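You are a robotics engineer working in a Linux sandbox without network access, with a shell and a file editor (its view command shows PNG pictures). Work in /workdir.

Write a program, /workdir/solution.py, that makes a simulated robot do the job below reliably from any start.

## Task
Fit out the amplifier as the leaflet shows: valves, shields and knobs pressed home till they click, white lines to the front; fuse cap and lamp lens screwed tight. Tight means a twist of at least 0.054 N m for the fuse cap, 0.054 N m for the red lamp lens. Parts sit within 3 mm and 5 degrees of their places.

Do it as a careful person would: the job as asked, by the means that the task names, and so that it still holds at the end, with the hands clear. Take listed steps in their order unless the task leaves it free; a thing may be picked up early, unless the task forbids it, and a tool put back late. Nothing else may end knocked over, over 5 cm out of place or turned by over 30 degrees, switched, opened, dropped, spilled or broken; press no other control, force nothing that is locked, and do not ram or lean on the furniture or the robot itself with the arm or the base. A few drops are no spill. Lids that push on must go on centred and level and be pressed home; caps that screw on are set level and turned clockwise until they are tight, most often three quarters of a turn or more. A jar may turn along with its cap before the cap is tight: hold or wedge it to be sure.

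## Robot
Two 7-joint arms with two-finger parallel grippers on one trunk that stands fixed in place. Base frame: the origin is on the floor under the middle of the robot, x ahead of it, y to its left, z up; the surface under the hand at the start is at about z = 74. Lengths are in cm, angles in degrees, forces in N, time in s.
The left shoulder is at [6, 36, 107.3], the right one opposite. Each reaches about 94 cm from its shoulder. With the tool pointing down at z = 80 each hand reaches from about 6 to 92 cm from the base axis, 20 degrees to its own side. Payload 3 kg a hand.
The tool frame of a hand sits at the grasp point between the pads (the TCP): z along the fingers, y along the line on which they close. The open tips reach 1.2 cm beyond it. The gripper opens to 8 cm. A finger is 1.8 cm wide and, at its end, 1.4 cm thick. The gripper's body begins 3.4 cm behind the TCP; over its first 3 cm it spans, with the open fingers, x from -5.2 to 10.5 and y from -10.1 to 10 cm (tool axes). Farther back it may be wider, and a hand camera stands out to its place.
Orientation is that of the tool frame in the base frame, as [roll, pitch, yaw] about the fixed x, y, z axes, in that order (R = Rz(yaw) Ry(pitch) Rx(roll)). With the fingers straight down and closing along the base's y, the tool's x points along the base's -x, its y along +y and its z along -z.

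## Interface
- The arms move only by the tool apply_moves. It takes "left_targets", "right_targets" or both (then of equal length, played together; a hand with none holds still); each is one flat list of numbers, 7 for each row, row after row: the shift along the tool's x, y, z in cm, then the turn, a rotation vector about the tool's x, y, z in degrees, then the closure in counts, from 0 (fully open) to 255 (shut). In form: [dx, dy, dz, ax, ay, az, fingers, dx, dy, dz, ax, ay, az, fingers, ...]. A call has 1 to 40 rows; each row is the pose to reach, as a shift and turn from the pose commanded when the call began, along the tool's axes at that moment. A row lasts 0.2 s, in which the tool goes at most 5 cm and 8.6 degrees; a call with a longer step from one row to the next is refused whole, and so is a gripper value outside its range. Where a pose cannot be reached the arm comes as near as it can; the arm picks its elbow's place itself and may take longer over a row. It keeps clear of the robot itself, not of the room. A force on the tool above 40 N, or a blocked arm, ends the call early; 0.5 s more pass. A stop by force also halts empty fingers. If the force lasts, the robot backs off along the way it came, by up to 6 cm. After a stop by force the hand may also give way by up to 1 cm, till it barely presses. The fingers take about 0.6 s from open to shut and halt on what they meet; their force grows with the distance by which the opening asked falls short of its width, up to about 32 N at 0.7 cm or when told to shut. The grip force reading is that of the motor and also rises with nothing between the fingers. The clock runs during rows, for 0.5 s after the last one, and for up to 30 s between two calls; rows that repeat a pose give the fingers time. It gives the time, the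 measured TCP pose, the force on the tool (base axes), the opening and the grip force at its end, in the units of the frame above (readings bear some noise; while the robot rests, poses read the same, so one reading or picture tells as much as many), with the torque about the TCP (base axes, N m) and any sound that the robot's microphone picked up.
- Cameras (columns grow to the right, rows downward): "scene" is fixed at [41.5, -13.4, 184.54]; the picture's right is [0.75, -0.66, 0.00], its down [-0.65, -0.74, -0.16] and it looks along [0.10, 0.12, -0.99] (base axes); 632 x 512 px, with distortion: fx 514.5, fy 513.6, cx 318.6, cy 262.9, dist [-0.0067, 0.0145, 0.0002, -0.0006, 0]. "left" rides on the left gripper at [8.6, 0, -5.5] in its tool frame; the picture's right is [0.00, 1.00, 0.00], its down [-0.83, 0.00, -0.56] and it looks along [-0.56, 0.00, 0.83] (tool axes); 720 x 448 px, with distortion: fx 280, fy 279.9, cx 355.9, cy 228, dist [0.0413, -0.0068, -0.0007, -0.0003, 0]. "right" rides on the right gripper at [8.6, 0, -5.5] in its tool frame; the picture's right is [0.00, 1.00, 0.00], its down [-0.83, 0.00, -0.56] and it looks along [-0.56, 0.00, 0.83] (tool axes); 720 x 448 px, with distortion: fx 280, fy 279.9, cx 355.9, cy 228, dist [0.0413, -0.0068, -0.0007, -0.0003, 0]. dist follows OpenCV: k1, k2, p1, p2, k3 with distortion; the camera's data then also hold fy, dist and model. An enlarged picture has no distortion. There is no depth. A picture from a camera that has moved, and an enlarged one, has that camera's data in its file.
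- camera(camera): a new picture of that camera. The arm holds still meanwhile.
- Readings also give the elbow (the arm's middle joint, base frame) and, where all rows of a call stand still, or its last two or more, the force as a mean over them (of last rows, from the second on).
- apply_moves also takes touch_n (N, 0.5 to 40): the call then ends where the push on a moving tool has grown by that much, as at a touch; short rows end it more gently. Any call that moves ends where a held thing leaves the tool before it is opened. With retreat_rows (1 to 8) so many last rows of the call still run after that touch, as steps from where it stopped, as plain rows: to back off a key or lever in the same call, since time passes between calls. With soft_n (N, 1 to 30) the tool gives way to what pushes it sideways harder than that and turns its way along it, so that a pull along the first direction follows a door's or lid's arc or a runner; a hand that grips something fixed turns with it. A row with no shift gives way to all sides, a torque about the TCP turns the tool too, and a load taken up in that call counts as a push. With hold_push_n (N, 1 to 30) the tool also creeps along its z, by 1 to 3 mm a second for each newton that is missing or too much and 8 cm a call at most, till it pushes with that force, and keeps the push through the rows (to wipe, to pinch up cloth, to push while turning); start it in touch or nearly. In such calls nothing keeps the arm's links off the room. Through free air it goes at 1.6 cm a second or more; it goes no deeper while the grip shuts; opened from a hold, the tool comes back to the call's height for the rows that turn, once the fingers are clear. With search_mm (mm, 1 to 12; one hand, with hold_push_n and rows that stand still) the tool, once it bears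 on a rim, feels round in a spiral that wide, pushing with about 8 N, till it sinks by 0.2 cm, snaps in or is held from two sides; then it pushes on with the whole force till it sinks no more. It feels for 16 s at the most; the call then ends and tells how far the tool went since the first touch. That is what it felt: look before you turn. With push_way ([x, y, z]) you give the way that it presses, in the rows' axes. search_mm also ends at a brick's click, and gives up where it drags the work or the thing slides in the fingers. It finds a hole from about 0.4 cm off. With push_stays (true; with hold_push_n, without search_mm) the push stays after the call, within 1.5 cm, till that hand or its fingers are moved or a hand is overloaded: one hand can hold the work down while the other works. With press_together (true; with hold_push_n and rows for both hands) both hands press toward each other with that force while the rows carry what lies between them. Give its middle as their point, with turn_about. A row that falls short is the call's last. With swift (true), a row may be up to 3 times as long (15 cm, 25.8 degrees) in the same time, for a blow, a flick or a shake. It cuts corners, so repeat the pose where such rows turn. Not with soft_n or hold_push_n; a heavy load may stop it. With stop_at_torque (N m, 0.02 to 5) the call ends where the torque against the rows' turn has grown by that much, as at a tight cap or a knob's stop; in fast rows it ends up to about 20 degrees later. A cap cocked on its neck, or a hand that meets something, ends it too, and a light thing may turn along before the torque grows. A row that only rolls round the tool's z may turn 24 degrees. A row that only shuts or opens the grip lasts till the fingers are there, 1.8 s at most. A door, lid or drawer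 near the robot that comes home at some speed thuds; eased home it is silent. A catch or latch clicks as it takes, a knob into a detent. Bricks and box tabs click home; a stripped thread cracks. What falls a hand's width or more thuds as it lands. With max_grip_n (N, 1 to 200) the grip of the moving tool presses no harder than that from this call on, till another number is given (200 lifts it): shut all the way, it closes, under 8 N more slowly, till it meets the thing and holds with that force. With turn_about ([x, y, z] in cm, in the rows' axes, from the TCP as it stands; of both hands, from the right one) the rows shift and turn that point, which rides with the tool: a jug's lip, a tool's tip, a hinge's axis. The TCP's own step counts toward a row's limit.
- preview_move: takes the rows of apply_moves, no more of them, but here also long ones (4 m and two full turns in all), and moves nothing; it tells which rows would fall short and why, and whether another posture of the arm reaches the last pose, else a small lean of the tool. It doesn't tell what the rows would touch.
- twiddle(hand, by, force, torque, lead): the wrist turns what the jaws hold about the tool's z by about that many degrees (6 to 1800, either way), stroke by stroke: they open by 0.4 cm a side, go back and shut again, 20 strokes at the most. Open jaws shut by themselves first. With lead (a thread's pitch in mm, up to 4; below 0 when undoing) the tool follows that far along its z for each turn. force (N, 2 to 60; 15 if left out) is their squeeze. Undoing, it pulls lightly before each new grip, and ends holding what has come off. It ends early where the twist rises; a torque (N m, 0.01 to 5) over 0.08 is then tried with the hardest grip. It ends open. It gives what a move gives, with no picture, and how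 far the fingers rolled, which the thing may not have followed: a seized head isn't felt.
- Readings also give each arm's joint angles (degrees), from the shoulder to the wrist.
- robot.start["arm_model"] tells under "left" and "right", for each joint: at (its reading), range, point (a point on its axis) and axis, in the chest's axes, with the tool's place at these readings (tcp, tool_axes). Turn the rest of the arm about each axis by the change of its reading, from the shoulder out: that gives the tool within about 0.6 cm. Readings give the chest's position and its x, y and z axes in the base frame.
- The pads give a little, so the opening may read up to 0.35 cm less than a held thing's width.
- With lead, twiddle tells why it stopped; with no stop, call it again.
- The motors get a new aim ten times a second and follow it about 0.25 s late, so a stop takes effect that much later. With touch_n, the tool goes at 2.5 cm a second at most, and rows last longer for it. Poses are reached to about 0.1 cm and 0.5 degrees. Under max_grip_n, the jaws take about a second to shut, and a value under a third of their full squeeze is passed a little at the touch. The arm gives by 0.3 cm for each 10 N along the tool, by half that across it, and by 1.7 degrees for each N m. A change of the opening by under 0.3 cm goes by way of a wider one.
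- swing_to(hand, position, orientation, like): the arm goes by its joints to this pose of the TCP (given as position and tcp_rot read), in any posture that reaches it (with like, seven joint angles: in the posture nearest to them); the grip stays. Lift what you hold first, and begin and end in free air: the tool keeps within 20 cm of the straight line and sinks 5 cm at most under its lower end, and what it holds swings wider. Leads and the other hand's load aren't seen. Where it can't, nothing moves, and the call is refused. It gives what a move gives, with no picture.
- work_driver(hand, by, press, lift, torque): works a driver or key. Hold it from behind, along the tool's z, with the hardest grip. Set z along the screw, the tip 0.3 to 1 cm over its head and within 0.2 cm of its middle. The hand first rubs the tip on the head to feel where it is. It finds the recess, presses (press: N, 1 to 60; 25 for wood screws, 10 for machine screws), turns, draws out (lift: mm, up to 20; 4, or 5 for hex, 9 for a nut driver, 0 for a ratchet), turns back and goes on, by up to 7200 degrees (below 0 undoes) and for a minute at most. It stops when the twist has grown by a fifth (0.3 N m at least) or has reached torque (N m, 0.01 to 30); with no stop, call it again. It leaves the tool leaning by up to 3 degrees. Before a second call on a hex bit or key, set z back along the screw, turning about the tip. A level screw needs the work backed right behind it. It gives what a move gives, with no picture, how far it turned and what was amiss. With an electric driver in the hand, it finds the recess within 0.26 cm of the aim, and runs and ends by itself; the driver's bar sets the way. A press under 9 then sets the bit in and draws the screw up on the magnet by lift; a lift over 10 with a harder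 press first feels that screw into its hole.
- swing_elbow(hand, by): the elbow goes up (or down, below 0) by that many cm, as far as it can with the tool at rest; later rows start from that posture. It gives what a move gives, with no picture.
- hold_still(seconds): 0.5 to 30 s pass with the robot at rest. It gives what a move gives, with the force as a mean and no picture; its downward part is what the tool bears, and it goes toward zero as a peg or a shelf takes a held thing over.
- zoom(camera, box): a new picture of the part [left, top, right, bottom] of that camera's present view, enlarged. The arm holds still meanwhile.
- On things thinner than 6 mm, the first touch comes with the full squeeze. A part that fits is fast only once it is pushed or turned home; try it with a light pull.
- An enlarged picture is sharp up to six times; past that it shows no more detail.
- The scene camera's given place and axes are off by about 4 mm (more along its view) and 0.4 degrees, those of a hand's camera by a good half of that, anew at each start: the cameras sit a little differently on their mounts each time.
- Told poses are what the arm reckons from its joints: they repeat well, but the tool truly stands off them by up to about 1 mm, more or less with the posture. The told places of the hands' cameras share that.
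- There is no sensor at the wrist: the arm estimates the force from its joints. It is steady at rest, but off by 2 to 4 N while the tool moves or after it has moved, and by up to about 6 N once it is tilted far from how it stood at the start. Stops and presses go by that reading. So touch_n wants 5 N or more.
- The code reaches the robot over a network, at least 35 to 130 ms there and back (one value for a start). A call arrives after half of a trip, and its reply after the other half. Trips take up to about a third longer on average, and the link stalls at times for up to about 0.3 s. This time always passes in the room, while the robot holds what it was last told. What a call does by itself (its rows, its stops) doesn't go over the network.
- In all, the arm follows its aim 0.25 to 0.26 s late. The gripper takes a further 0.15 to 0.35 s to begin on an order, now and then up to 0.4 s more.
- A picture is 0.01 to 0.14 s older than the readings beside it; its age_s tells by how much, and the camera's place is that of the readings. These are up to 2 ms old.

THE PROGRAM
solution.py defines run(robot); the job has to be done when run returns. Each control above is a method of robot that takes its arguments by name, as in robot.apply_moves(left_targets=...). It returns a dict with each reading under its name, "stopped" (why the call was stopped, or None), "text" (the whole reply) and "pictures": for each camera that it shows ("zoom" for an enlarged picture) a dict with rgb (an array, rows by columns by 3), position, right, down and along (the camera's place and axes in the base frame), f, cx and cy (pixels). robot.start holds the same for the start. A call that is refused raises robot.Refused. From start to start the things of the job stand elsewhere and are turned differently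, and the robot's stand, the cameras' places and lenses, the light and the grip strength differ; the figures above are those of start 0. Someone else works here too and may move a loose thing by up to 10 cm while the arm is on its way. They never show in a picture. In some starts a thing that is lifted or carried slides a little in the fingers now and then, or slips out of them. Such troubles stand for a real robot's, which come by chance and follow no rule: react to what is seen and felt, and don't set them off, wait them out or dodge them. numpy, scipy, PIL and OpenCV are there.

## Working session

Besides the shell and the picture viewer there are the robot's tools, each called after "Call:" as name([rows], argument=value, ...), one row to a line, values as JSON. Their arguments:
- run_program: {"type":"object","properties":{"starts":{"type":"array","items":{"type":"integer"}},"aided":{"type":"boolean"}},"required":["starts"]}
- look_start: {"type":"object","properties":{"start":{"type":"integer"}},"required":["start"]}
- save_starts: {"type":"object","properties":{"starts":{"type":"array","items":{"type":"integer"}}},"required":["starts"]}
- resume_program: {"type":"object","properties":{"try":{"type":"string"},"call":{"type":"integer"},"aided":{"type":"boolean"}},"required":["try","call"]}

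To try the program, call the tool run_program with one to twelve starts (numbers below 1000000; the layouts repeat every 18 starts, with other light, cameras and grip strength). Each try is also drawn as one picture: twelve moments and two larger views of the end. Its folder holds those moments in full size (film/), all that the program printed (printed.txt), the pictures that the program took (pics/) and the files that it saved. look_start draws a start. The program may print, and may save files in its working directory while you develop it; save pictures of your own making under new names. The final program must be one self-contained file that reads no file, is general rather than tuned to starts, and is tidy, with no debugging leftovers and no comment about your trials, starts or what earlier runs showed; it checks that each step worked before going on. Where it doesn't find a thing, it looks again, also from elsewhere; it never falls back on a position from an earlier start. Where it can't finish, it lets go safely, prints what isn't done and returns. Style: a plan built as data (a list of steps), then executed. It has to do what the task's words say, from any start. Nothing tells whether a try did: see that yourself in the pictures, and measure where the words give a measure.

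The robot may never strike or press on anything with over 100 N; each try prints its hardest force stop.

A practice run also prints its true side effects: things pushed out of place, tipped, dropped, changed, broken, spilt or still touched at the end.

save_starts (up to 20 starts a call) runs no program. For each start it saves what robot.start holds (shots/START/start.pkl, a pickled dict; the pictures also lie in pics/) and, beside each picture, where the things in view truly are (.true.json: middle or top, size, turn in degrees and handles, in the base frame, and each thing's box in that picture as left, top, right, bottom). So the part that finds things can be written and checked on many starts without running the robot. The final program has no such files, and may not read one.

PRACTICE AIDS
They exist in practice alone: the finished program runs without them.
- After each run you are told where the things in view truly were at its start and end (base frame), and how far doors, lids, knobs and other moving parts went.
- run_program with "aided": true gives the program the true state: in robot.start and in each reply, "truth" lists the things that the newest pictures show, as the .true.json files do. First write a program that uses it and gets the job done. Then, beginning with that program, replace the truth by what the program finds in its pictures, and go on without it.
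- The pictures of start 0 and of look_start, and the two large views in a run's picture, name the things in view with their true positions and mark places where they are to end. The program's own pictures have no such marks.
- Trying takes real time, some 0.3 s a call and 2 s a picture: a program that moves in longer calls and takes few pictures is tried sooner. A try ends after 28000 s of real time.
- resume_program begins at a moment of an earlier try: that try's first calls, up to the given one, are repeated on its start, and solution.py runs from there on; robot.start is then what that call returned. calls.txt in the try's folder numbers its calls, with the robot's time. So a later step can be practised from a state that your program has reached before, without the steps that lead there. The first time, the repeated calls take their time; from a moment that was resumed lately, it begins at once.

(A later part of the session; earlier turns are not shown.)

```bash
cd /workdir && cat src/00_head.py src/05_kinds.py src/10_geom.py src/20_view.py src/25_amp.py
```

```text
"""Fit out the valve amplifier in the order of its leaflet.

Lengths are in cm and angles in degrees. The amplifier's frame has x toward its back, y to
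the left and z up from the table. A hand's attitude is a yaw about the vertical and a lean
about its closing axis; a positive lean tips the hand toward its camera's side.
"""
import math
from dataclasses import dataclass, field, replace
from functools import cached_property

import cv2
import numpy as np
from scipy.optimize import least_squares
from scipy.spatial.transform import Rotation

TABLE = 74.0
UP = np.array([0.0, 0.0, 1.0])

# The hand, in tool axes. The pad's outline is that of its far side, as the camera sees it.
CAMERA = np.array([8.6, 0.0, -5.5])
FULL_GAP = 8.0
FULL_SQUEEZE = 200
PAD_HALF_WIDTH = 0.872
PAD_OUTLINE = ((-0.565, 0.7), (-0.565, 0), (0.085, 0), (0.31, 0.16), (0.55, 0), (0.8, 0),
               (1.03, 0.035), (1.38, 0.135), (1.67, 0.295), (1.85, 0.7))

# The amplifier.
DECK = 5.6
VALVE_ROW, FRONT_ROW = -0.6, -6.9
PREAMP_SOCKETS = (14.0, 8.6, 3.2)
OCTAL_SOCKETS = (-2.7, -8.4, -14.1)
SHAFTS = (14.0, 9.3, 4.6, -0.1, -4.8)
PILOT_LAMP, FUSE_HOLDER = -9.5, -14.2
PREAMP_FACE, OCTAL_FACE = 6.42, 7.1
PANEL_EDGE = -3.95
LABELS = ([(-4.8, y) for y in SHAFTS + (PILOT_LAMP, FUSE_HOLDER)]
          + [(-3.3, y) for y in PREAMP_SOCKETS + OCTAL_SOCKETS])


class Trouble(Exception):
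    """A step did not work as it should."""


@dataclass(frozen=True)
class Kind:
    """A sort of part. Heights on it are above its foot, those of its foot above the table."""
    name: str
    radius: float
    height: float
    tips: float             # where the fingertips end on it
    keyed: bool             # whether it has a white line
    mouth: float            # its foot as it meets its place
    home: float             # its foot once it is fitted


PREAMP = Kind("preamp valve", 1.05, 5.3, 2.4, True, 7.1, 5.7)
SHIELD = Kind("shield", 1.45, 5.8, 3.7, False, 11.0, 5.7)
POWER = Kind("power valve", 1.5, 10.2, 6.8, True, 7.1, 5.7)
RECTIFIER = Kind("rectifier", 1.5, 8.6, 5.2, True, 7.1, 5.7)
FUSE = Kind("fuse", 0.3, 3.2, 1.9, False, 7.8, 6.1)
CAP = Kind("fuse cap", 0.9, 2.0, 0.4, False, 8.8, 7.2)
LENS = Kind("lamp lens", 0.85, 2.0, 0.25, False, 7.4, 6.0)
KNOB = Kind("knob", 1.05, 1.6, 0.25, True, 7.0, 5.9)


# ---------------------------------------------------------------- geometry

def about_z(angle):
    c, s = math.cos(math.radians(angle)), math.sin(math.radians(angle))
    return np.array([[c, -s, 0], [s, c, 0], [0, 0, 1.0]])


def about_y(angle):
    c, s = math.cos(math.radians(angle)), math.sin(math.radians(angle))
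    return np.array([[c, 0, s], [0, 1.0, 0], [-s, 0, c]])


def wrap(angle):
    return (angle + 180.0) % 360.0 - 180.0


def unit(v):
    return v / np.maximum(np.linalg.norm(v, axis=-1, keepdims=True), 1e-9)


def bearing(v):
    return math.degrees(math.atan2(v[1], v[0]))


def heading(angle):
    angle = np.radians(angle)
    return np.stack([np.cos(angle), np.sin(angle), np.zeros_like(angle)], -1)


@dataclass(frozen=True)
class Frame:
    """A level frame: its origin and its turn about the vertical."""
    origin: np.ndarray
    yaw: float = 0.0

    def to_base(self, points):
        return np.asarray(points, float) @ about_z(self.yaw).T + self.origin

    def from_base(self, points):
        return (np.asarray(points, float) - self.origin) @ about_z(self.yaw)

    def at(self, x, y, z):
        return Frame(self.to_base([x, y, z]), self.yaw)


BASE = Frame(np.zeros(3))


@dataclass(frozen=True)
class Pose:
    """A hand's pose. The yaw is not wrapped: it tells how far the wrist is wound."""
    point: np.ndarray
    yaw: float = 0.0
    lean: float = 0.0
    roll: float = 0.0       # only measured poses have any

    @cached_property
    def axes(self):
        c, s = math.cos(math.radians(self.roll)), math.sin(math.radians(self.roll))
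        return about_z(self.yaw) @ about_y(-self.lean) @ np.array([[-1, 0, 0], [0, c, -s], [0, -s, -c]])

    def shifted(self, shift):
        return Pose(self.point + shift, self.yaw, self.lean)

    def raised(self, height):
        return self.shifted(UP * height)

    def toward(self, other, share):
        return Pose(self.point + share * (other.point - self.point),
                    self.yaw + share * (other.yaw - self.yaw),
                    self.lean + share * (other.lean - self.lean))

    def turned(self, pivot, angle):
        return Pose(pivot + about_z(angle) @ (self.point - pivot), self.yaw + angle, self.lean)

    def to_base(self, points):
        return np.asarray(points, float) @ self.axes.T + self.point

    def from_base(self, points):
        return (np.asarray(points, float) - self.point) @ self.axes


# ---------------------------------------------------------------- pictures

CAMERA_AXES = about_y(-34.2) @ about_z(90.0)


class View:
    """A picture, levelled in brightness and tint, and the hand and camera that took it."""

    def __init__(self, picture, hand, gap, mount):
        self.hand, self.gap = hand, gap
        rgb = np.asarray(picture["rgb"], np.float32)
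        some = rgb[::4, ::4].reshape(-1, 3) + 1.0
        level = np.percentile(some.mean(-1), 75)
        tint = np.median(some / some.mean(-1, keepdims=True), 0)
        self.rgb = rgb / (max(level, 4.0) * np.clip(tint, 0.88, 1.12)).astype(np.float32)
        self.gray = self.rgb.mean(-1)
        self.shade = np.log(self.gray + 0.08)
        self.red = (self.rgb[..., 0] - self.rgb[..., 1]) / (3 * self.gray + 0.3)
        self.yellow = (self.rgb[..., 1] - self.rgb[..., 2]) / (3 * self.gray + 0.3)
        self.size = np.array(self.gray.shape[::-1])
        self.focal = np.array([picture["f"], picture.get("fy", picture["f"])])
        self.centre = np.array([picture["cx"], picture["cy"]])
        self.dist = np.array(picture.get("dist", np.zeros(5)), float)
        self.remount(mount)

    def remount(self, mount):
        """Place the camera on the hand, off its nominal seat by a shift and a turn in tool axes."""
        self.eye = self.hand.to_base(CAMERA + mount[:3])
        self.axes = self.hand.axes @ cv2.Rodrigues(np.radians(mount[3:]))[0] @ CAMERA_AXES

    def project(self, points):
        local = (np.asarray(points, float) - self.eye) @ self.axes
        depth = np.maximum(local[..., 2], 0.01)
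        x, y = np.clip(local[..., 0] / depth, -1.7, 1.7), np.clip(local[..., 1] / depth, -1.7, 1.7)
        k1, k2, p1, p2, k3 = self.dist
        r2 = x * x + y * y
        k = 1 + r2 * (k1 + r2 * (k2 + r2 * k3))
        bent = np.stack([x * k + 2 * p1 * x * y + p2 * (r2 + 2 * x * x),
                         y * k + p1 * (r2 + 2 * y * y) + 2 * p2 * x * y], -1)
        return bent * self.focal + self.centre

    def shows(self, points, margin=2):
        pixels = self.project(points)
        return ((pixels >= margin) & (pixels <= self.size - 1 - margin)).all(-1)

    def sample(self, image, points):
        """The image's values at a 2-D array of points in space."""
        pixels = self.project(points).astype(np.float32)
        return cv2.remap(image, pixels[..., 0], pixels[..., 1], cv2.INTER_LINEAR,
                         borderMode=cv2.BORDER_REPLICATE)

    def unhidden(self, shapes=()):
        """A picture that is 1 where neither the fingers nor some convex shapes are in the way."""
        mask = np.ones(self.gray.shape, np.float32)
        mask[[0, -1]] = mask[:, [0, -1]] = 0
        finger = np.array([(x, self.gap / 2 + y, z) for x in (-1.05, 1.05)
                           for y, z in ((-0.1, 1.3), (1.7, 1.3), (2.9, -2.0), (2.9, -5.0), (-0.1, -5.0))])
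        for shape in (*shapes, *(self.hand.to_base(finger * (1, side, 1)) for side in (-1, 1))):
            cv2.fillConvexPoly(mask, cv2.convexHull(self.project(shape).astype(np.int32)), 0)
        return mask

    def pixel_size(self, point):
        return float(np.linalg.norm(point - self.eye) / self.focal[0])


def grid(half_x, half_y, pitch):
    """Points of a level patch about the origin; rows run along x, columns along y."""
    nx, ny = round(half_x / pitch), round(half_y / pitch)
    x, y = np.mgrid[-nx:nx + 1, -ny:ny + 1] * pitch
    return np.stack([x, y, np.zeros_like(x)], -1)


def disc(points, centre, radius, soft):
    """1 inside a disc and 0 outside it, with a soft edge."""
    distance = np.hypot(points[..., 0] - centre[0], points[..., 1] - centre[1])
    return np.clip((radius - distance) / soft + 0.5, 0, 1)


def correlate(image, pattern, mask=None):
    mask = None if mask is None else mask.astype(np.float32)
    scores = cv2.matchTemplate(image.astype(np.float32), pattern.astype(np.float32),
                               cv2.TM_CCOEFF_NORMED, mask=mask)
    return np.where(np.abs(scores) <= 1.001, scores, 0.0)


def peak(scores):
    """The best score and its offset from the middle of the map, to a fraction of a cell."""
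    i, j = np.unravel_index(np.argmax(scores), scores.shape)
    if min(i, j) == 0 or i == scores.shape[0] - 1 or j == scores.shape[1] - 1:
        return 0.0, np.zeros(2)
    fine = [0.5 * (a - c) / min(a - 2 * b + c, -1e-9)
            for a, b, c in (scores[i - 1:i + 2, j], scores[i, j - 1:j + 2])]
    return float(scores[i, j]), np.array([i, j]) + fine - (np.array(scores.shape) - 1) / 2


def lathe(profile):
    """Points of a round shape about the z axis, given as pairs of a radius and a height."""
    return np.vstack([heading(np.arange(0.0, 360, 10)) * radius + UP * z for radius, z in profile])


def find_edges(view, image, free, shape, span):
    """Probe across a convex shape's outline for the places where the image falls most steeply.

    Gives weights that mix the shape's points into the probed ones, and for each of these the
    outward way, the edge's pixel and the fall there.
    """
    pixels = view.project(shape)
    size = view.pixel_size(shape.mean(0))
    corners = cv2.convexHull(pixels.astype(np.float32), returnPoints=False).ravel()
    sides = pixels[np.roll(corners, -1)] - pixels[corners]
    run = np.r_[0, np.cumsum(np.linalg.norm(sides, axis=1))]
    side, share = np.divmod(np.interp((np.arange(120) + 0.5) / 120 * run[-1], run, np.arange(len(run))), 1)
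    side = side.astype(int)
    ends = np.eye(len(shape))
    mix = ends[corners[side]] * (1 - share[:, None]) + ends[np.roll(corners, -1)[side]] * share[:, None]
    outward = unit(sides[side] @ [[0, -1], [1, 0]])
    steps = np.arange(-span / size - 4, span / size + 4, 0.25)
    probes = ((mix @ pixels)[:, None] + steps[:, None] * outward[:, None]).astype(np.float32)
    profile = cv2.remap(cv2.GaussianBlur(image, (0, 0), 1.0), probes, None, cv2.INTER_LINEAR)
    seen = cv2.remap(free, probes, None, cv2.INTER_NEAREST).all(1)
    steep = cv2.GaussianBlur(profile[:, 8:-16] - profile[:, 16:-8], (9, 1), 2.0)
    rows, best = np.arange(len(mix)), steep.argmax(1)
    fall = profile[rows, best] - profile[rows, best + 24]
    return mix[seen], outward[seen], probes[rows, best + 12][seen], fall[seen]


def fit_outline(sights, shape, guess, span, contrast):
    """Fit a convex shape(p) to its outline in sights, each a view, an image and a mask.

    The images are brighter inside the outline. Gives p and the share of the outline that agrees.
    """
    p = np.array(guess, float)
    for span in (span, span / 2, span / 4, 0.05):
        edges = [(view, *find_edges(view, image, free, shape(p), span)) for view, image, free in sights]

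        def errors(q):
            misses = [((mix @ view.project(shape(q)) - pixels) * outward).sum(1)[fall > contrast]
                      * view.pixel_size(shape(p).mean(0)) for view, mix, outward, pixels, fall in edges]
            return np.concatenate(misses + [0.01 * (q - guess)])

        fit = least_squares(errors, p, loss="cauchy", f_scale=max(span / 6, 0.025))
        p = fit.x
    grain = max(0.05, 0.8 * sights[0][0].pixel_size(shape(p).mean(0)))
    return p, np.sum(np.abs(fit.fun[:-len(p)]) < grain) / (120 * len(sights))


# ---------------------------------------------------------------- seeing the amplifier

MARK_PITCH = 0.025


@dataclass
class Mark:
    """A flat pattern at a known place on the amplifier."""
    place: tuple
    pattern: np.ndarray
    mask: np.ndarray = None


def pin_holes(points, y, octal, soft):
    ring, hole = (0.875, 0.135) if octal else (0.595, 0.077)
    angles = np.arange(8) * 45.0 + 22.5 if octal else np.arange(-4, 5) * 36.0
    return sum(disc(points, way * ring + [0, y, 0], hole, soft) for way in heading(angles))


def socket_marks():
    marks = []
    for octal, sockets, face, inner, outer in ((False, PREAMP_SOCKETS, PREAMP_FACE, 0.4, 0.78),
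                                               (True, OCTAL_SOCKETS, OCTAL_FACE, 0.62, 1.2)):
        points = grid(outer, outer, MARK_PITCH)
        radius = np.linalg.norm(points, axis=-1)
        pattern = 1 - pin_holes(points, 0.0, octal, 0.06)
        marks += [Mark((VALVE_ROW, y, face), pattern, (radius > inner) & (radius < outer))
                  for y in sockets]
    return marks


def label_marks(views, amp):
    """Learn the look of the deck's lettering, which stays in sight when the sockets are full."""
    marks = []
    for x, y in LABELS:
        points = amp.at(x, y, DECK).to_base(grid(0.5, 1.9, MARK_PITCH))
        patches = [view.sample(view.gray, points) for view in views if view.shows(points).all()]
        if len(patches) >= 2:
            patches = [(p - p.mean()) / (p.std() + 1e-6) for p in patches]
            marks.append(Mark((x, y, DECK), np.median(patches, 0)))
    return marks


def sight(view, image, frame, mark, slack, least):
    """The pixel at which a mark is seen that should lie at a frame's origin, or None."""
    half = (np.array(mark.pattern.shape) - 1) / 2 * MARK_PITCH
    if not view.shows(frame.to_base(grid(*half, 0.25))).all():
        return None
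    patch = view.sample(image, frame.to_base(grid(*(half + slack), MARK_PITCH)))
    score, offset = peak(correlate(patch, mark.pattern, mark.mask))
    return view.project(frame.to_base([*(offset * MARK_PITCH), 0])) if score > least else None


def sight_marks(view, amp, marks, slack):
    """Pairs of a mark's place on the amplifier and the pixel at which the view shows it."""
    pairs = [(mark.place, sight(view, view.gray, amp.at(*mark.place), mark, slack, 0.72))
             for mark in marks]
    return [(place, pixel) for place, pixel in pairs if pixel is not None]


def sight_pads(view, slack):
    """Pairs of a wide open finger pad's place in the room and the pixel at which it is seen."""
    pairs = []
    for side in (-1, 1):
        pattern = np.ones(grid(1.2, 0.45, MARK_PITCH / 4).shape[:2], np.float32)
        corners = ((np.array(PAD_OUTLINE) - (0.3, 0.1)) * (1, side) + (1.2, 0.45)) * 4 / MARK_PITCH
        cv2.fillPoly(pattern, [np.round(corners[:, ::-1]).astype(np.int32)], 0)
        place = view.hand.to_base([-PAD_HALF_WIDTH, side * (FULL_GAP / 2 + 0.1), 0.3])
        mark = Mark(place, cv2.blur(pattern, (5, 5))[::4, ::4])
        face = Pose(place, view.hand.yaw, view.hand.lean + 90)
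        pairs.append((place, sight(view, np.clip(view.rgb.max(-1), 0.3, 0.6), face, mark, slack, 0.9)))
    return [(place, pixel) for place, pixel in pairs if pixel is not None]


def sighting_errors(view, frame, sightings):
    places = frame.to_base([place for place, _ in sightings])
    misses = view.project(places) - [pixel for _, pixel in sightings]
    return (misses * ((places - view.eye) @ view.axes[:, 2:]) / view.focal).ravel()


def spot_amplifier(view, around):
    """Search a wide view for the amplifier; gives its frame, or None."""
    pitch = 0.2
    strip, tops = grid(5.6, 18.0, pitch) + [-3.6, 0, 0], grid(2.0, 7.8, pitch)
    panel = (strip[..., 0] < PANEL_EDGE) & (np.abs(strip[..., 1]) < 16.7)
    deck = 1.0 - panel + sum(disc(strip, (FRONT_ROW, y), 0.6, pitch) for y in SHAFTS)
    sockets = sum(disc(tops, (0, y), 1.5, pitch) - 2 * disc(tops, (0, y), 0.45, pitch)
                  - pin_holes(tops, y, True, pitch) for y in (-5.7, 0.0, 5.7))
    image = np.log(view.gray + 0.1)
    best, found = 1.15, None
    for yaw in np.arange(-30.0, 31.0, 2.5):
        frame = Frame(np.array([around[0], around[1], TABLE]), yaw)
        scores = 0
        for pattern, place in ((deck, (-3.6, 0, DECK)),
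                               (sockets, (VALVE_ROW, OCTAL_SOCKETS[1], OCTAL_FACE))):
            half = (np.array(pattern.shape) - 1) / 2 * pitch + [18, 24]
            patch = view.sample(image, frame.at(*place).to_base(grid(*half, pitch)))
            scores = scores + correlate(patch, pattern)
        score, offset = peak(scores)
        if score > best:
            best, found = score, frame.at(*(offset * pitch), 0)
    return found


def refit_amplifier(view, amp, marks, slack=0.6):
    """The amplifier's frame as one view shows it, or None if it is not about where expected."""
    sightings = sight_marks(view, amp, marks, slack)
    if len(sightings) < 3:
        return None

    def frame(p):
        return Frame(amp.origin + p[:3], amp.yaw + p[3])

    def errors(p):
        return np.append(sighting_errors(view, frame(p), sightings), p * [0.01, 0.01, 0.05, 0.02])

    fit = least_squares(errors, np.zeros(4), loss="soft_l1", f_scale=0.015)
    return frame(fit.x) if np.median(np.abs(fit.fun[:-4])) < 0.04 else None


def calibrate(amp_views, pad_views, amp):
    """Solve for the amplifier's frame and for how the camera sits on its mount."""
    mount, marks = np.zeros(6), socket_marks()
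    for slack in (0.9, 0.3):
        sockets = [(view, seen) for view in amp_views if (seen := sight_marks(view, amp, marks, slack))]
        pads = [(view, seen) for view in pad_views if (seen := sight_pads(view, slack))]
        if len(sockets) < 4 or max((len(seen) for _, seen in pads), default=0) < 2:
            raise Trouble("the sockets or the fingers are not seen clearly")

        def errors(p):
            for view in amp_views + pad_views:
                view.remount(p[:6])
            return np.concatenate([sighting_errors(view, Frame(p[6:9], p[9]), s) for view, s in sockets]
                                  + [2 * sighting_errors(view, BASE, s) for view, s in pads]
                                  + [p[:6] * 0.03, [(p[8] - TABLE) * 0.05]])

        fit = least_squares(errors, np.r_[mount, amp.origin, amp.yaw], loss="soft_l1", f_scale=0.03)
        mount, amp = fit.x[:6], Frame(fit.x[6:9], fit.x[9])
        misfit = np.median(np.abs(errors(fit.x)))
    if misfit > 0.05:
        raise Trouble("the views of the amplifier do not agree")
    return amp, mount
```

```bash
cd /workdir && cat src/27_room.py src/28_see.py
```

```text
# ---------------------------------------------------------------- what stands on the table

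RACK_TOP = 1.8
RACK_PLACES = ([(PREAMP, a, 0.0, 1.1) for a in (0.0, 7.0, 14.0)]
               + [(POWER, a, 6.0, 0.4) for a in (5.8, 12.8)]
               + [(RECTIFIER, -1.2, 6.0, 0.4), (FUSE, -4.2, 0.0, 0.3)])
RACK_MIDDLE, RACK_HALF = (5.8, 3.0), (11.5, 5.6)

# Middle of the top (x, y, z), half length, half width and corner radius.
AMP_SOLIDS = ([((0, 0, DECK), 9.4, 16.8, 0), ((6.6, 0, 10.3), 0, 0, 1.75),
               ((6.5, 8.5, 11.0), 1.3, 3.3, 0), ((6.5, 8.5, 10.4), 2.5, 2.5, 0),
               ((6.5, -9.5, 12.0), 1.3, 4.2, 0), ((6.5, -9.5, 11.3), 2.5, 3.3, 0),
               ((FRONT_ROW, PILOT_LAMP, 7.4), 0, 0, 0.55),
               ((FRONT_ROW, FUSE_HOLDER, 7.8), 0, 0, 0.6), ((FRONT_ROW, FUSE_HOLDER, 7.1), 0, 0, 0.9)]
              + [((VALVE_ROW, y, 7.1), 0, 0, 1.5) for y in PREAMP_SOCKETS + OCTAL_SOCKETS]
              + [((FRONT_ROW, y, 7.0), 0, 0, 0.3) for y in SHAFTS])
AMPLE_ROOM = 1.5


@dataclass(eq=False)
class Part:
    """A part, its foot and its turn; at a turn of 0 its white line faces the robot."""
    kind: Kind
    foot: np.ndarray
    turn: float = 0.0
    fitted: bool = False

    @property
    def top(self):
        return self.foot + UP * self.kind.height


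@dataclass(frozen=True)
class Solid:
    """An upright block with rounded corners; its frame lies in the middle of its top."""
    frame: Frame
    half_x: float
    half_y: float
    radius: float

    def distance(self, points):
        local = self.frame.from_base(points)
        over = np.abs(local[..., :2]) - (self.half_x, self.half_y)
        side = np.linalg.norm(np.maximum(over, 0), axis=-1) + np.minimum(over.max(-1), 0) - self.radius
        outside = np.hypot(np.maximum(side, 0), np.maximum(local[..., 2], 0))
        return outside + np.minimum(np.maximum(side, local[..., 2]), 0)


@dataclass
class Room:
    amp: Frame = None
    rack: Frame = None
    leaflet: Frame = None
    parts: list = field(default_factory=list)
    clutter: list = field(default_factory=list)

    def solids(self, without=None):
        solids = [Solid(self.amp.at(*top), *plan) for top, *plan in AMP_SOLIDS]
        solids += [Solid(Frame(part.top), 0, 0, part.kind.radius)
                   for part in self.parts if part is not without]
        if self.rack:
            solids.append(Solid(self.rack.at(*RACK_MIDDLE, RACK_TOP), *RACK_HALF, 0))
        if self.leaflet:
            solids += [Solid(self.leaflet.at(10 + 0.5 * (z - 2), 0, z), 10, 21.2, 0)
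                       for z in (2, 4, 6, 9, 12, 16, 20, 24, 28)]
        return solids + self.clutter


def clearance(centres, radii, solids):
    """For each row of balls, the least room that is left to the table and to the solids."""
    room = np.minimum(centres[..., 2] - radii - TABLE, AMPLE_ROOM)
    low = centres[..., 2] - radii - AMPLE_ROOM
    for solid in solids:
        x, y, top = solid.frame.origin
        span = math.hypot(solid.half_x, solid.half_y) + solid.radius + AMPLE_ROOM + radii
        near = (low < top) & (np.abs(centres[..., 0] - x) < span) & (np.abs(centres[..., 1] - y) < span)
        rows, columns = np.nonzero(near)
        room[near] = np.minimum(room[near], solid.distance(centres[near]) - radii[columns])
    return room.min(-1)


# ---------------------------------------------------------------- seeing the other things

MAP_PITCH = 0.15
TABLE_MAP = grid(33.0, 60.0, MAP_PITCH) + (68.0, -2.0, TABLE)


def mosaic(views, image_name, points):
    """What most of the views show at a 2-D array of points."""
    layers = np.ma.array([view.sample(getattr(view, image_name), points) for view in views],
                         mask=[view.sample(view.unhidden(), points) < 1 for view in views])
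    return np.ma.median(layers, 0).filled(np.ma.median(layers))


def turned_map(image, frame, half_x, half_y):
    """A part of an image of the table, laid out along a frame."""
    cells = (frame.to_base(grid(half_x, half_y, MAP_PITCH)) - TABLE_MAP[0, 0]) / MAP_PITCH
    return cv2.remap(image.astype(np.float32), cells[..., 1::-1].astype(np.float32), None,
                     cv2.INTER_LINEAR, borderMode=cv2.BORDER_REPLICATE)


def best_box(image, around, half, box, yaws, prepare=lambda patch: patch):
    """The mean and the frame of the box that is brightest in an image of the table."""
    found = []
    for yaw in yaws:
        frame = Frame(np.array([*around, TABLE]), yaw)
        size = [2 * round(length / MAP_PITCH) + 1 for length in box]
        means = cv2.blur(prepare(turned_map(image, frame, *half)), size[::-1], borderType=cv2.BORDER_CONSTANT)
        mean, offset = peak(means)
        found.append((mean, frame.at(*(offset * MAP_PITCH), 0)))
    return max(found, key=lambda pair: pair[0])


def spot_leaflet(views, amp):
    """The middle of the leaflet's lower edge, or None."""
    def step_up(patch):
        return np.clip(np.roll(patch, -3, 0) - np.maximum(np.roll(patch, 3, 0), -0.1), 0, 0.3)

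    shade = mosaic(views, "shade", TABLE_MAP + 0.2 * UP)
    mean, frame = best_box(shade - np.median(shade), amp.to_base([22, 0, 0])[:2], (11, 42), (0.15, 20.8),
                           np.arange(-35.0, 36), step_up)
    return frame if mean > 0.13 else None


def spot_rack(views):
    points = TABLE_MAP + RACK_TOP * UP
    wood = (mosaic(views, "red", points) > 0.06) & (mosaic(views, "yellow", points) > 0.06)
    mean, frame = best_box(wood, (68, 25), (42, 42), RACK_HALF, np.arange(-80.0, 81, 2))
    return frame.at(-RACK_MIDDLE[0], -RACK_MIDDLE[1], 0) if mean > 0.5 else None


def fit_rack(views, rack, in_the_way, span):
    """The rack's frame as the views show it, or None if it is not about where expected."""
    corners = np.array([(x, y, 0) for x in (-1, 1) for y in (-1, 1)]) * (*np.subtract(RACK_HALF, 0.5), 0)
    block = (corners[:, None] + lathe(((0.5, 0.0), (0.5, RACK_TOP)))[::3]).reshape(-1, 3) + (*RACK_MIDDLE, 0)

    def frame(p):
        return Frame(rack.origin + (p[0], p[1], 0), rack.yaw + p[2])

    sights = [(view, np.minimum(view.red, view.yellow), view.unhidden(in_the_way)) for view in views]
    p, share = fit_outline(sights, lambda p: frame(p).to_base(block), np.zeros(3), span, 0.04)
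    return frame(p) if share > 0.2 else None


def ring_means(image, inner, outer, sectors):
    """About each point of a map, the means over the sectors of a ring, sorted."""
    points = grid(outer, outer, MAP_PITCH)
    radius = np.linalg.norm(points, axis=-1)
    sector = (np.arctan2(points[..., 1], points[..., 0]) / (2 * np.pi) % 1 * sectors).astype(int)
    kernels = [(radius >= inner) & (radius <= outer) & (sector == k) for k in range(sectors)]
    return np.sort([cv2.filter2D(image, -1, kernel / kernel.sum()) for kernel in kernels], 0)


def likeness(view, kind, points):
    """How much each point of the table looks as if such a part stood on it; 1 is plainly so."""
    points = points + UP * {CAP: 1.3, LENS: 1.5}.get(kind, kind.height)
    shade, red, yellow = (view.sample(image, points) for image in (view.shade, view.red, view.yellow))
    if kind is KNOB:
        signs = [(ring_means(yellow, 0.85, 1.15, 4)[1] - ring_means(yellow, 0, 0.6, 1)[0]) / 0.04,
                 (ring_means(shade, 0.9, 1.2, 4)[0] - ring_means(shade, 0.2, 0.75, 4)[2]) / 0.4]
    elif kind is SHIELD:
        signs = [(ring_means(shade, 0.85, 1.25, 6)[0] - ring_means(shade, 0, 0.45, 1)[0]) / 1.0,
                 (0.07 - ring_means(yellow + red, 0, 1.2, 1)[0]) / 0.03]
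    elif kind is CAP:
        signs = [(ring_means(shade, 1.4, 1.9, 6)[1] - ring_means(shade, 0.3, 0.75, 6)[-1]) / 0.6,
                 (0.06 - ring_means(np.abs(yellow + red), 0, 1.2, 1)[0]) / 0.03]
    else:
        signs = [(ring_means(red, 0, 0.55, 4)[0] - 1.5 * ring_means(red, 1.1, 1.6, 8)[-1]) / 0.3]
    seen = cv2.erode(view.sample(view.unhidden(), points), np.ones((13, 13), np.uint8)) == 1
    return np.clip(np.min(signs, 0), 0, 1.3) * seen


def spot_parts(views, kind, solids):
    """Places on the table that look like such a part from two sides, with scores, best first."""
    maps = np.sort([cv2.dilate(likeness(view, kind, TABLE_MAP), np.ones((3, 3), np.uint8))
                    for view in views], 0)
    scores = cv2.GaussianBlur(0.25 * maps[-1] + 0.55 * maps[-2] + 0.2 * maps[-3:][0], (0, 0), 0.8)
    found = []
    while scores.max() > 0.3:
        cell = np.unravel_index(scores.argmax(), scores.shape)
        if all(solid.distance(TABLE_MAP[cell]) > 0.4 for solid in solids):
            found.append((float(scores[cell]), TABLE_MAP[cell]))
        scores[np.linalg.norm(TABLE_MAP - TABLE_MAP[cell], axis=-1) < 2 * kind.radius] = 0
    return found


OUTLINES = {KNOB: ((0.88, 1.6),), SHIELD: ((0.7, 5.8),), CAP: ((0.88, 0.0), (0.88, 1.9), (0.8, 2.0)),
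            LENS: ((0.76, 1.1), (0.71, 1.45), (0.54, 1.74), (0.3, 1.93), (0.02, 2.0))}


def line_turn(view, top):
    """The turn of a knob's white line in the frame of its top, or None if there is no line."""
    angles = np.arange(0.0, 360, 0.5)
    spokes = heading(angles + 180)[:, None] * np.linspace(0.3, 0.78, 12)[:, None]
    light = view.sample(view.gray, top.to_base(spokes)).mean(1)
    if light.max() < 1.5 * np.median(light):
        return None
    return bearing((light > (light.max() + np.median(light)) / 2) @ heading(angles))


def fit_part(view, kind, near, reach=1.2):
    """The foot and turn of such a part standing near a place, or None."""
    points = grid(reach + 2.0, reach + 2.0, MAP_PITCH) + near
    scores = cv2.GaussianBlur(likeness(view, kind, points), (0, 0), 1.0)
    scores[np.linalg.norm(points - near, axis=-1) > reach] = 0
    if scores.max() < 0.25:
        return None
    rough = points[np.unravel_index(scores.argmax(), scores.shape)]
    shape = rough + lathe(OUTLINES[kind])
    sights = [(view, view.red if kind is LENS else -view.shade, view.unhidden())]
    shift, share = fit_outline(sights, lambda p: shape + (*p, 0), np.zeros(2), 0.3, 0.15)
    foot = rough + (*shift, 0)
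    turn = line_turn(view, Frame(foot + UP * kind.height)) if kind.keyed else 0.0
    return Frame(foot, turn) if share > 0.45 and turn is not None else None
```

```bash
cd /workdir && cat src/30_arm.py src/40_grasp.py
```

```text
# ---------------------------------------------------------------- the arms

ARM_SPAN = 71.9
WRIST_BACK, WRIST_ASIDE = 20.7, 8.8


def shell(low, high, pitch, radius):
    """Balls (x, y, z, radius) on the faces of a box."""
    lines = [np.linspace(a, b, math.ceil((b - a) / pitch) + 1) for a, b in zip(low, high)]
    points = np.stack(np.meshgrid(*lines), -1).reshape(-1, 3)
    points = points[(np.isclose(points, low) | np.isclose(points, high)).any(1)]
    return np.c_[points, np.full(len(points), radius)]


def hand_balls(gap):
    """The hand's shape in tool axes, without the fingers' very ends, which may go near the floor."""
    finger = shell((-0.9, 0, -3.4), (0.9, 1.45, 0.5), 0.75, 0.1)
    finger[:, 1] = gap / 2 + finger[:, 1] * np.interp(finger[:, 2], (-2.3, -0.5), (1.76, 1.0))
    camera = shell((0, -1.3, -2.3), (2.8, 1.3, 0), 1.0, 0.3)
    camera[:, :3] = camera[:, :3] @ about_y(-34).T + (7.15, 0, -6.45)
    stalk = np.linspace((2.8, 0, -9.3, 1.1), (8.0, 0, -7.4, 1.1), 6)
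    wrist = [(0, 0, z, 5.2) for z in (-13.5, -16.5, -20.0)]
    sides = [(0, y, z, 2.9) for y in np.linspace(-7.6, 7.6, 9) for z in (-7.0, -9.5)]
    return np.vstack([finger, finger * (1, -1, 1, 1), camera, stalk, wrist, sides,
                      shell((-1.9, -10.1, -5.6), (1.9, 10.1, -3.4), 1.1, 0.3),
                      shell((-5.2, -1.6, -8.15), (-2.95, 1.6, -4.45), 1.2, 0.3)])


def load_balls(kind, grip):
    """A held part's shape about the grasp point, in base axes."""
    return np.array([(*(way[:2] * kind.radius), -grip, 0.0) for way in heading(np.arange(0.0, 360, 30))])


class Arm:
    """One arm with its gripper and its camera."""

    def __init__(self, robot, side, readings):
        self.robot, self.side, self.readings = robot, side, readings
        self.sign = 1.0 if side == "left" else -1.0
        self.shoulder = np.array([6.0, 36.0 * self.sign, 107.3])
        self.parking = Pose(np.array([42.0, 44.0 * self.sign, 104.0]))
        self.mount = np.zeros(6)
        self.amp = None
        self.opening = FULL_GAP
        self.aim = Pose(np.zeros(3))
        self.resync()
        self.whole = None

    def read(self, name):
        return np.array(self.readings[f"{self.side}_{name}"], float)

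    @property
    def pose(self):
        roll, pitch, yaw = self.read("tcp_rot")
        yaw = self.aim.yaw + wrap(yaw + 180 - self.aim.yaw)
        return Pose(self.read("position"), yaw, pitch, wrap(roll + 180))

    @property
    def gap(self):
        return float(self.read("finger_gap"))

    @property
    def force(self):
        return self.read("ft_force")

    def wrist(self, pose):
        """The middle of the wrist at a pose, and the way from the tool's axis to it."""
        along = pose.axes[:, 2]
        behind = pose.point - WRIST_BACK * along
        back = self.shoulder - behind
        aside = unit(back - (back @ along) * along)
        return behind + WRIST_ASIDE * aside, aside

    def wind(self, pose):
        """The same pose with the yaw by which the wrist gets there."""
        middle = bearing(self.wrist(pose)[0] - self.shoulder) - 45.0 * self.sign
        return replace(pose, yaw=middle + wrap(pose.yaw - middle))

    def slack(self, pose):
        """How much farther the arm could stretch at a pose; negative if it can't get there."""
        wrist, aside = self.wrist(pose)
        rough = pose.yaw - bearing(wrist - self.shoulder)
        wound = rough + wrap(bearing(aside @ pose.axes) - rough)
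        if not -190 < self.sign * wound < 100:
            return -10.0
        span = float(np.linalg.norm(wrist - self.shoulder))
        return min(ARM_SPAN - span, span - 26.0)

    def room_at(self, poses, gap, solids, load=np.zeros((0, 4))):
        """For each pose, the least room about the hand, its load and the forearm."""
        hand, centres = hand_balls(gap), []
        for pose in poses:
            wrist, aside = self.wrist(pose)
            across = 7.0 * np.cross(aside, pose.axes[:, 2])
            forearm = [wrist + far * unit(self.shoulder - wrist) + side * across
                       for far in (0, 9) for side in (-1, 0, 1)]
            centres.append(np.vstack([pose.to_base(hand[:, :3]), pose.point + load[:, :3], forearm]))
        return clearance(np.array(centres), np.r_[hand[:, 3], load[:, 3], [6.0] * 6], solids)

    def send(self, poses, **options):
        """Play poses, one a row, and note where the hand is told to be afterwards."""
        closure = 255.0 * (1 - self.opening / FULL_GAP)
        rows = []
        for pose in poses:
            turn = Rotation.from_matrix(self.aim.axes.T @ pose.axes).as_rotvec(degrees=True)
            rows += [*((pose.point - self.aim.point) @ self.aim.axes), *turn, closure]
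        reply = self.robot.apply_moves(**{f"{self.side}_targets": [float(v) for v in rows]},
                                       **options)
        self.readings.update(reply)
        self.aim = poses[-1]
        if "out of reach" in reply["text"]:
            reply["stopped"] = reply["stopped"] or "out of reach"
        if reply["stopped"]:
            self.resync()
        return reply

    def resync(self):
        self.aim = self.pose

    def glide(self, *goals, pace=3.0, **options):
        """Go through poses in straight lines, easing into and out of each."""
        poses, start = [], self.aim
        for goal in goals:
            turn = math.hypot(goal.yaw - start.yaw, goal.lean - start.lean)
            length = np.linalg.norm(goal.point - start.point)
            count = max(1, math.ceil(1.5 * max(length / pace, turn / 7.5)))
            shares = np.arange(1, count + 1) / count
            poses += [start.toward(goal, s * s * (3 - 2 * s)) for s in shares]
            start = goal
        for first in range(0, len(poses), 40):
            reply = self.send(poses[first:first + 40], **options)
            if reply["stopped"]:
                break
        return reply

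    def move(self, *goals, pace=3.0):
        """Glide through free air, and make sure that the hand got there."""
        stopped = self.glide(*goals, pace=pace)["stopped"]
        self.resync()
        if stopped or np.linalg.norm(self.aim.point - goals[-1].point) > 1.5:
            raise Trouble(f"the {self.side} hand was held up ({stopped})")

    def settle(self, goal, within=0.03):
        """Correct the hand's pose till it reads as the goal."""
        for _ in range(4):
            self.rest()
            self.resync()
            turn = Rotation.from_matrix(self.aim.axes.T @ goal.axes).magnitude()
            if np.abs(goal.point - self.aim.point).max() < within and math.degrees(turn) < 0.3:
                return
            self.glide(goal)

    def route(self, goal, solids, load=np.zeros((0, 4))):
        """Corners of a free way to a pose: up, across and down."""
        start = self.aim
        gap = max(self.gap, self.opening)
        for height in (10.0, 14.0, 18.0, 22.0, 27.0, 32.0):
            for inward in (0.0, 7.0, 15.0):
                level = max(TABLE + height, min(start.point[2], goal.point[2]))
                ends = [pose.raised(max(level - pose.point[2], 0.0)) for pose in (start, goal)]
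                drawn = [pose.shifted(inward * unit((self.shoulder - pose.point) * (1, 1, 0)))
                         if np.linalg.norm(self.wrist(pose)[0] - self.shoulder) > 55 else pose
                         for pose in ends]
                corners = [ends[0], *drawn, ends[1]]
                poses = [a.toward(b, share) for a, b, count in zip(corners, corners[1:], (6, 48, 6))
                         for share in np.linspace(0, 1, count)]
                if (min(map(self.slack, poses)) > 0.3
                        and self.room_at(poses, gap, solids, load).min() >= AMPLE_ROOM):
                    return corners + [goal]
        raise Trouble(f"the {self.side} hand has no free way")

    def set_fingers(self, opening, squeeze=FULL_SQUEEZE):
        self.opening = float(np.clip(opening, 0.0, FULL_GAP))
        return self.send([self.aim], max_grip_n=squeeze)

    def rest(self, seconds=0.5):
        reply = self.robot.hold_still(seconds=seconds)
        self.readings.update(reply)
        return reply

    def look(self):
        picture = self.robot.camera(camera=self.side)["pictures"][self.side]
        self.whole = View(picture, self.pose, self.gap, self.mount)
        return self.whole

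    def look_at(self, point, radius):
        """An enlarged picture of a ball about a point."""
        whole = self.whole
        point = whole.hand.to_base(self.pose.from_base(point))
        depth = max((point - whole.eye) @ whole.axes[:, 2], 1.0)
        half = whole.size * np.clip(radius * whole.focal[0] / depth / whole.size[1], 1 / 12, 1 / 2.4)
        middle = np.clip(whole.project(point), half, whole.size - half)
        box = [int(v) for v in (*(middle - half), *(middle + half))]
        picture = self.robot.zoom(camera=self.side, box=box)["pictures"]["zoom"]
        return View(picture, self.pose, self.gap, self.mount)


# ---------------------------------------------------------------- choosing grasps

YAW_STEP = 5.0
YAWS = np.arange(-180.0, 180.0, YAW_STEP)
LEANS = np.arange(-45.0, 46.0, 5.0)
FINGER_PLAY = 0.9


def grip_height(kind, lean):
    """The grasp point's height above a part's foot."""
    return kind.tips + 1.2 * math.cos(math.radians(lean)) + 0.9 * abs(math.sin(math.radians(lean)))


def grasp(arm, kind, place, yaw, lean):
    """The pose that holds a part whose foot and turn are those of a frame."""
    return arm.wind(Pose(place.origin + UP * grip_height(kind, lean), place.yaw + yaw, lean))


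def open_gap(kind):
    return 2 * kind.radius + FINGER_PLAY


def ease(arm, kind, place, solids):
    """For each yaw and lean, how easily the arm holds a part there: up to 1, below 0 not at all."""
    poses = [grasp(arm, kind, place, yaw, lean) for yaw in YAWS for lean in LEANS]
    marks = np.array([min(arm.slack(pose) - 1.2, 5.0) / 5.0 for pose in poses])
    reached = np.flatnonzero(marks > 0)
    if len(reached):
        room = arm.room_at([poses[i] for i in reached], open_gap(kind), solids)
        marks[reached] = np.minimum(marks[reached], (room - 0.1) / 0.7)
    return marks.reshape(len(YAWS), len(LEANS))


def merit(first, second):
    """How good a grasp is that has these eases at its two ends; 0 if it can't be."""
    least = np.minimum(first, second)
    worth = 1 + np.sqrt(np.maximum(least, 0)) + 0.15 * (first + second) - 0.011 * np.abs(LEANS)
    return np.where(least > 0, worth, 0.0)


def easiest(marks):
    """For each lean, the index of the easiest yaw; of equals, the one that faces the front."""
    return np.argmax(marks - 0.0004 * np.abs(YAWS)[:, None], 0)


def best_transfer(arm, kind, source, goal, here, there):
    """The merit and the two poses of the best way to bring a part to a goal in one grasp."""
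    columns = np.arange(len(LEANS))
    if kind.keyed:
        first = second = easiest(merit(here, there))
    else:
        first, second = easiest(here), easiest(there)
    merits = merit(here[first, columns], there[second, columns])
    j = np.argmax(merits)
    return (merits[j], grasp(arm, kind, source, YAWS[first[j]], LEANS[j]),
            grasp(arm, kind, goal, YAWS[second[j]], LEANS[j]))


def sweeps(marks):
    """For each yaw and lean, how far the hand can turn clockwise from there with room to spare."""
    free = marks > 0.25
    going, sweep = free.copy(), np.zeros(marks.shape)
    for step in range(1, 25):
        going &= np.roll(free, step, 0)
        sweep += YAW_STEP * going
    return sweep
```

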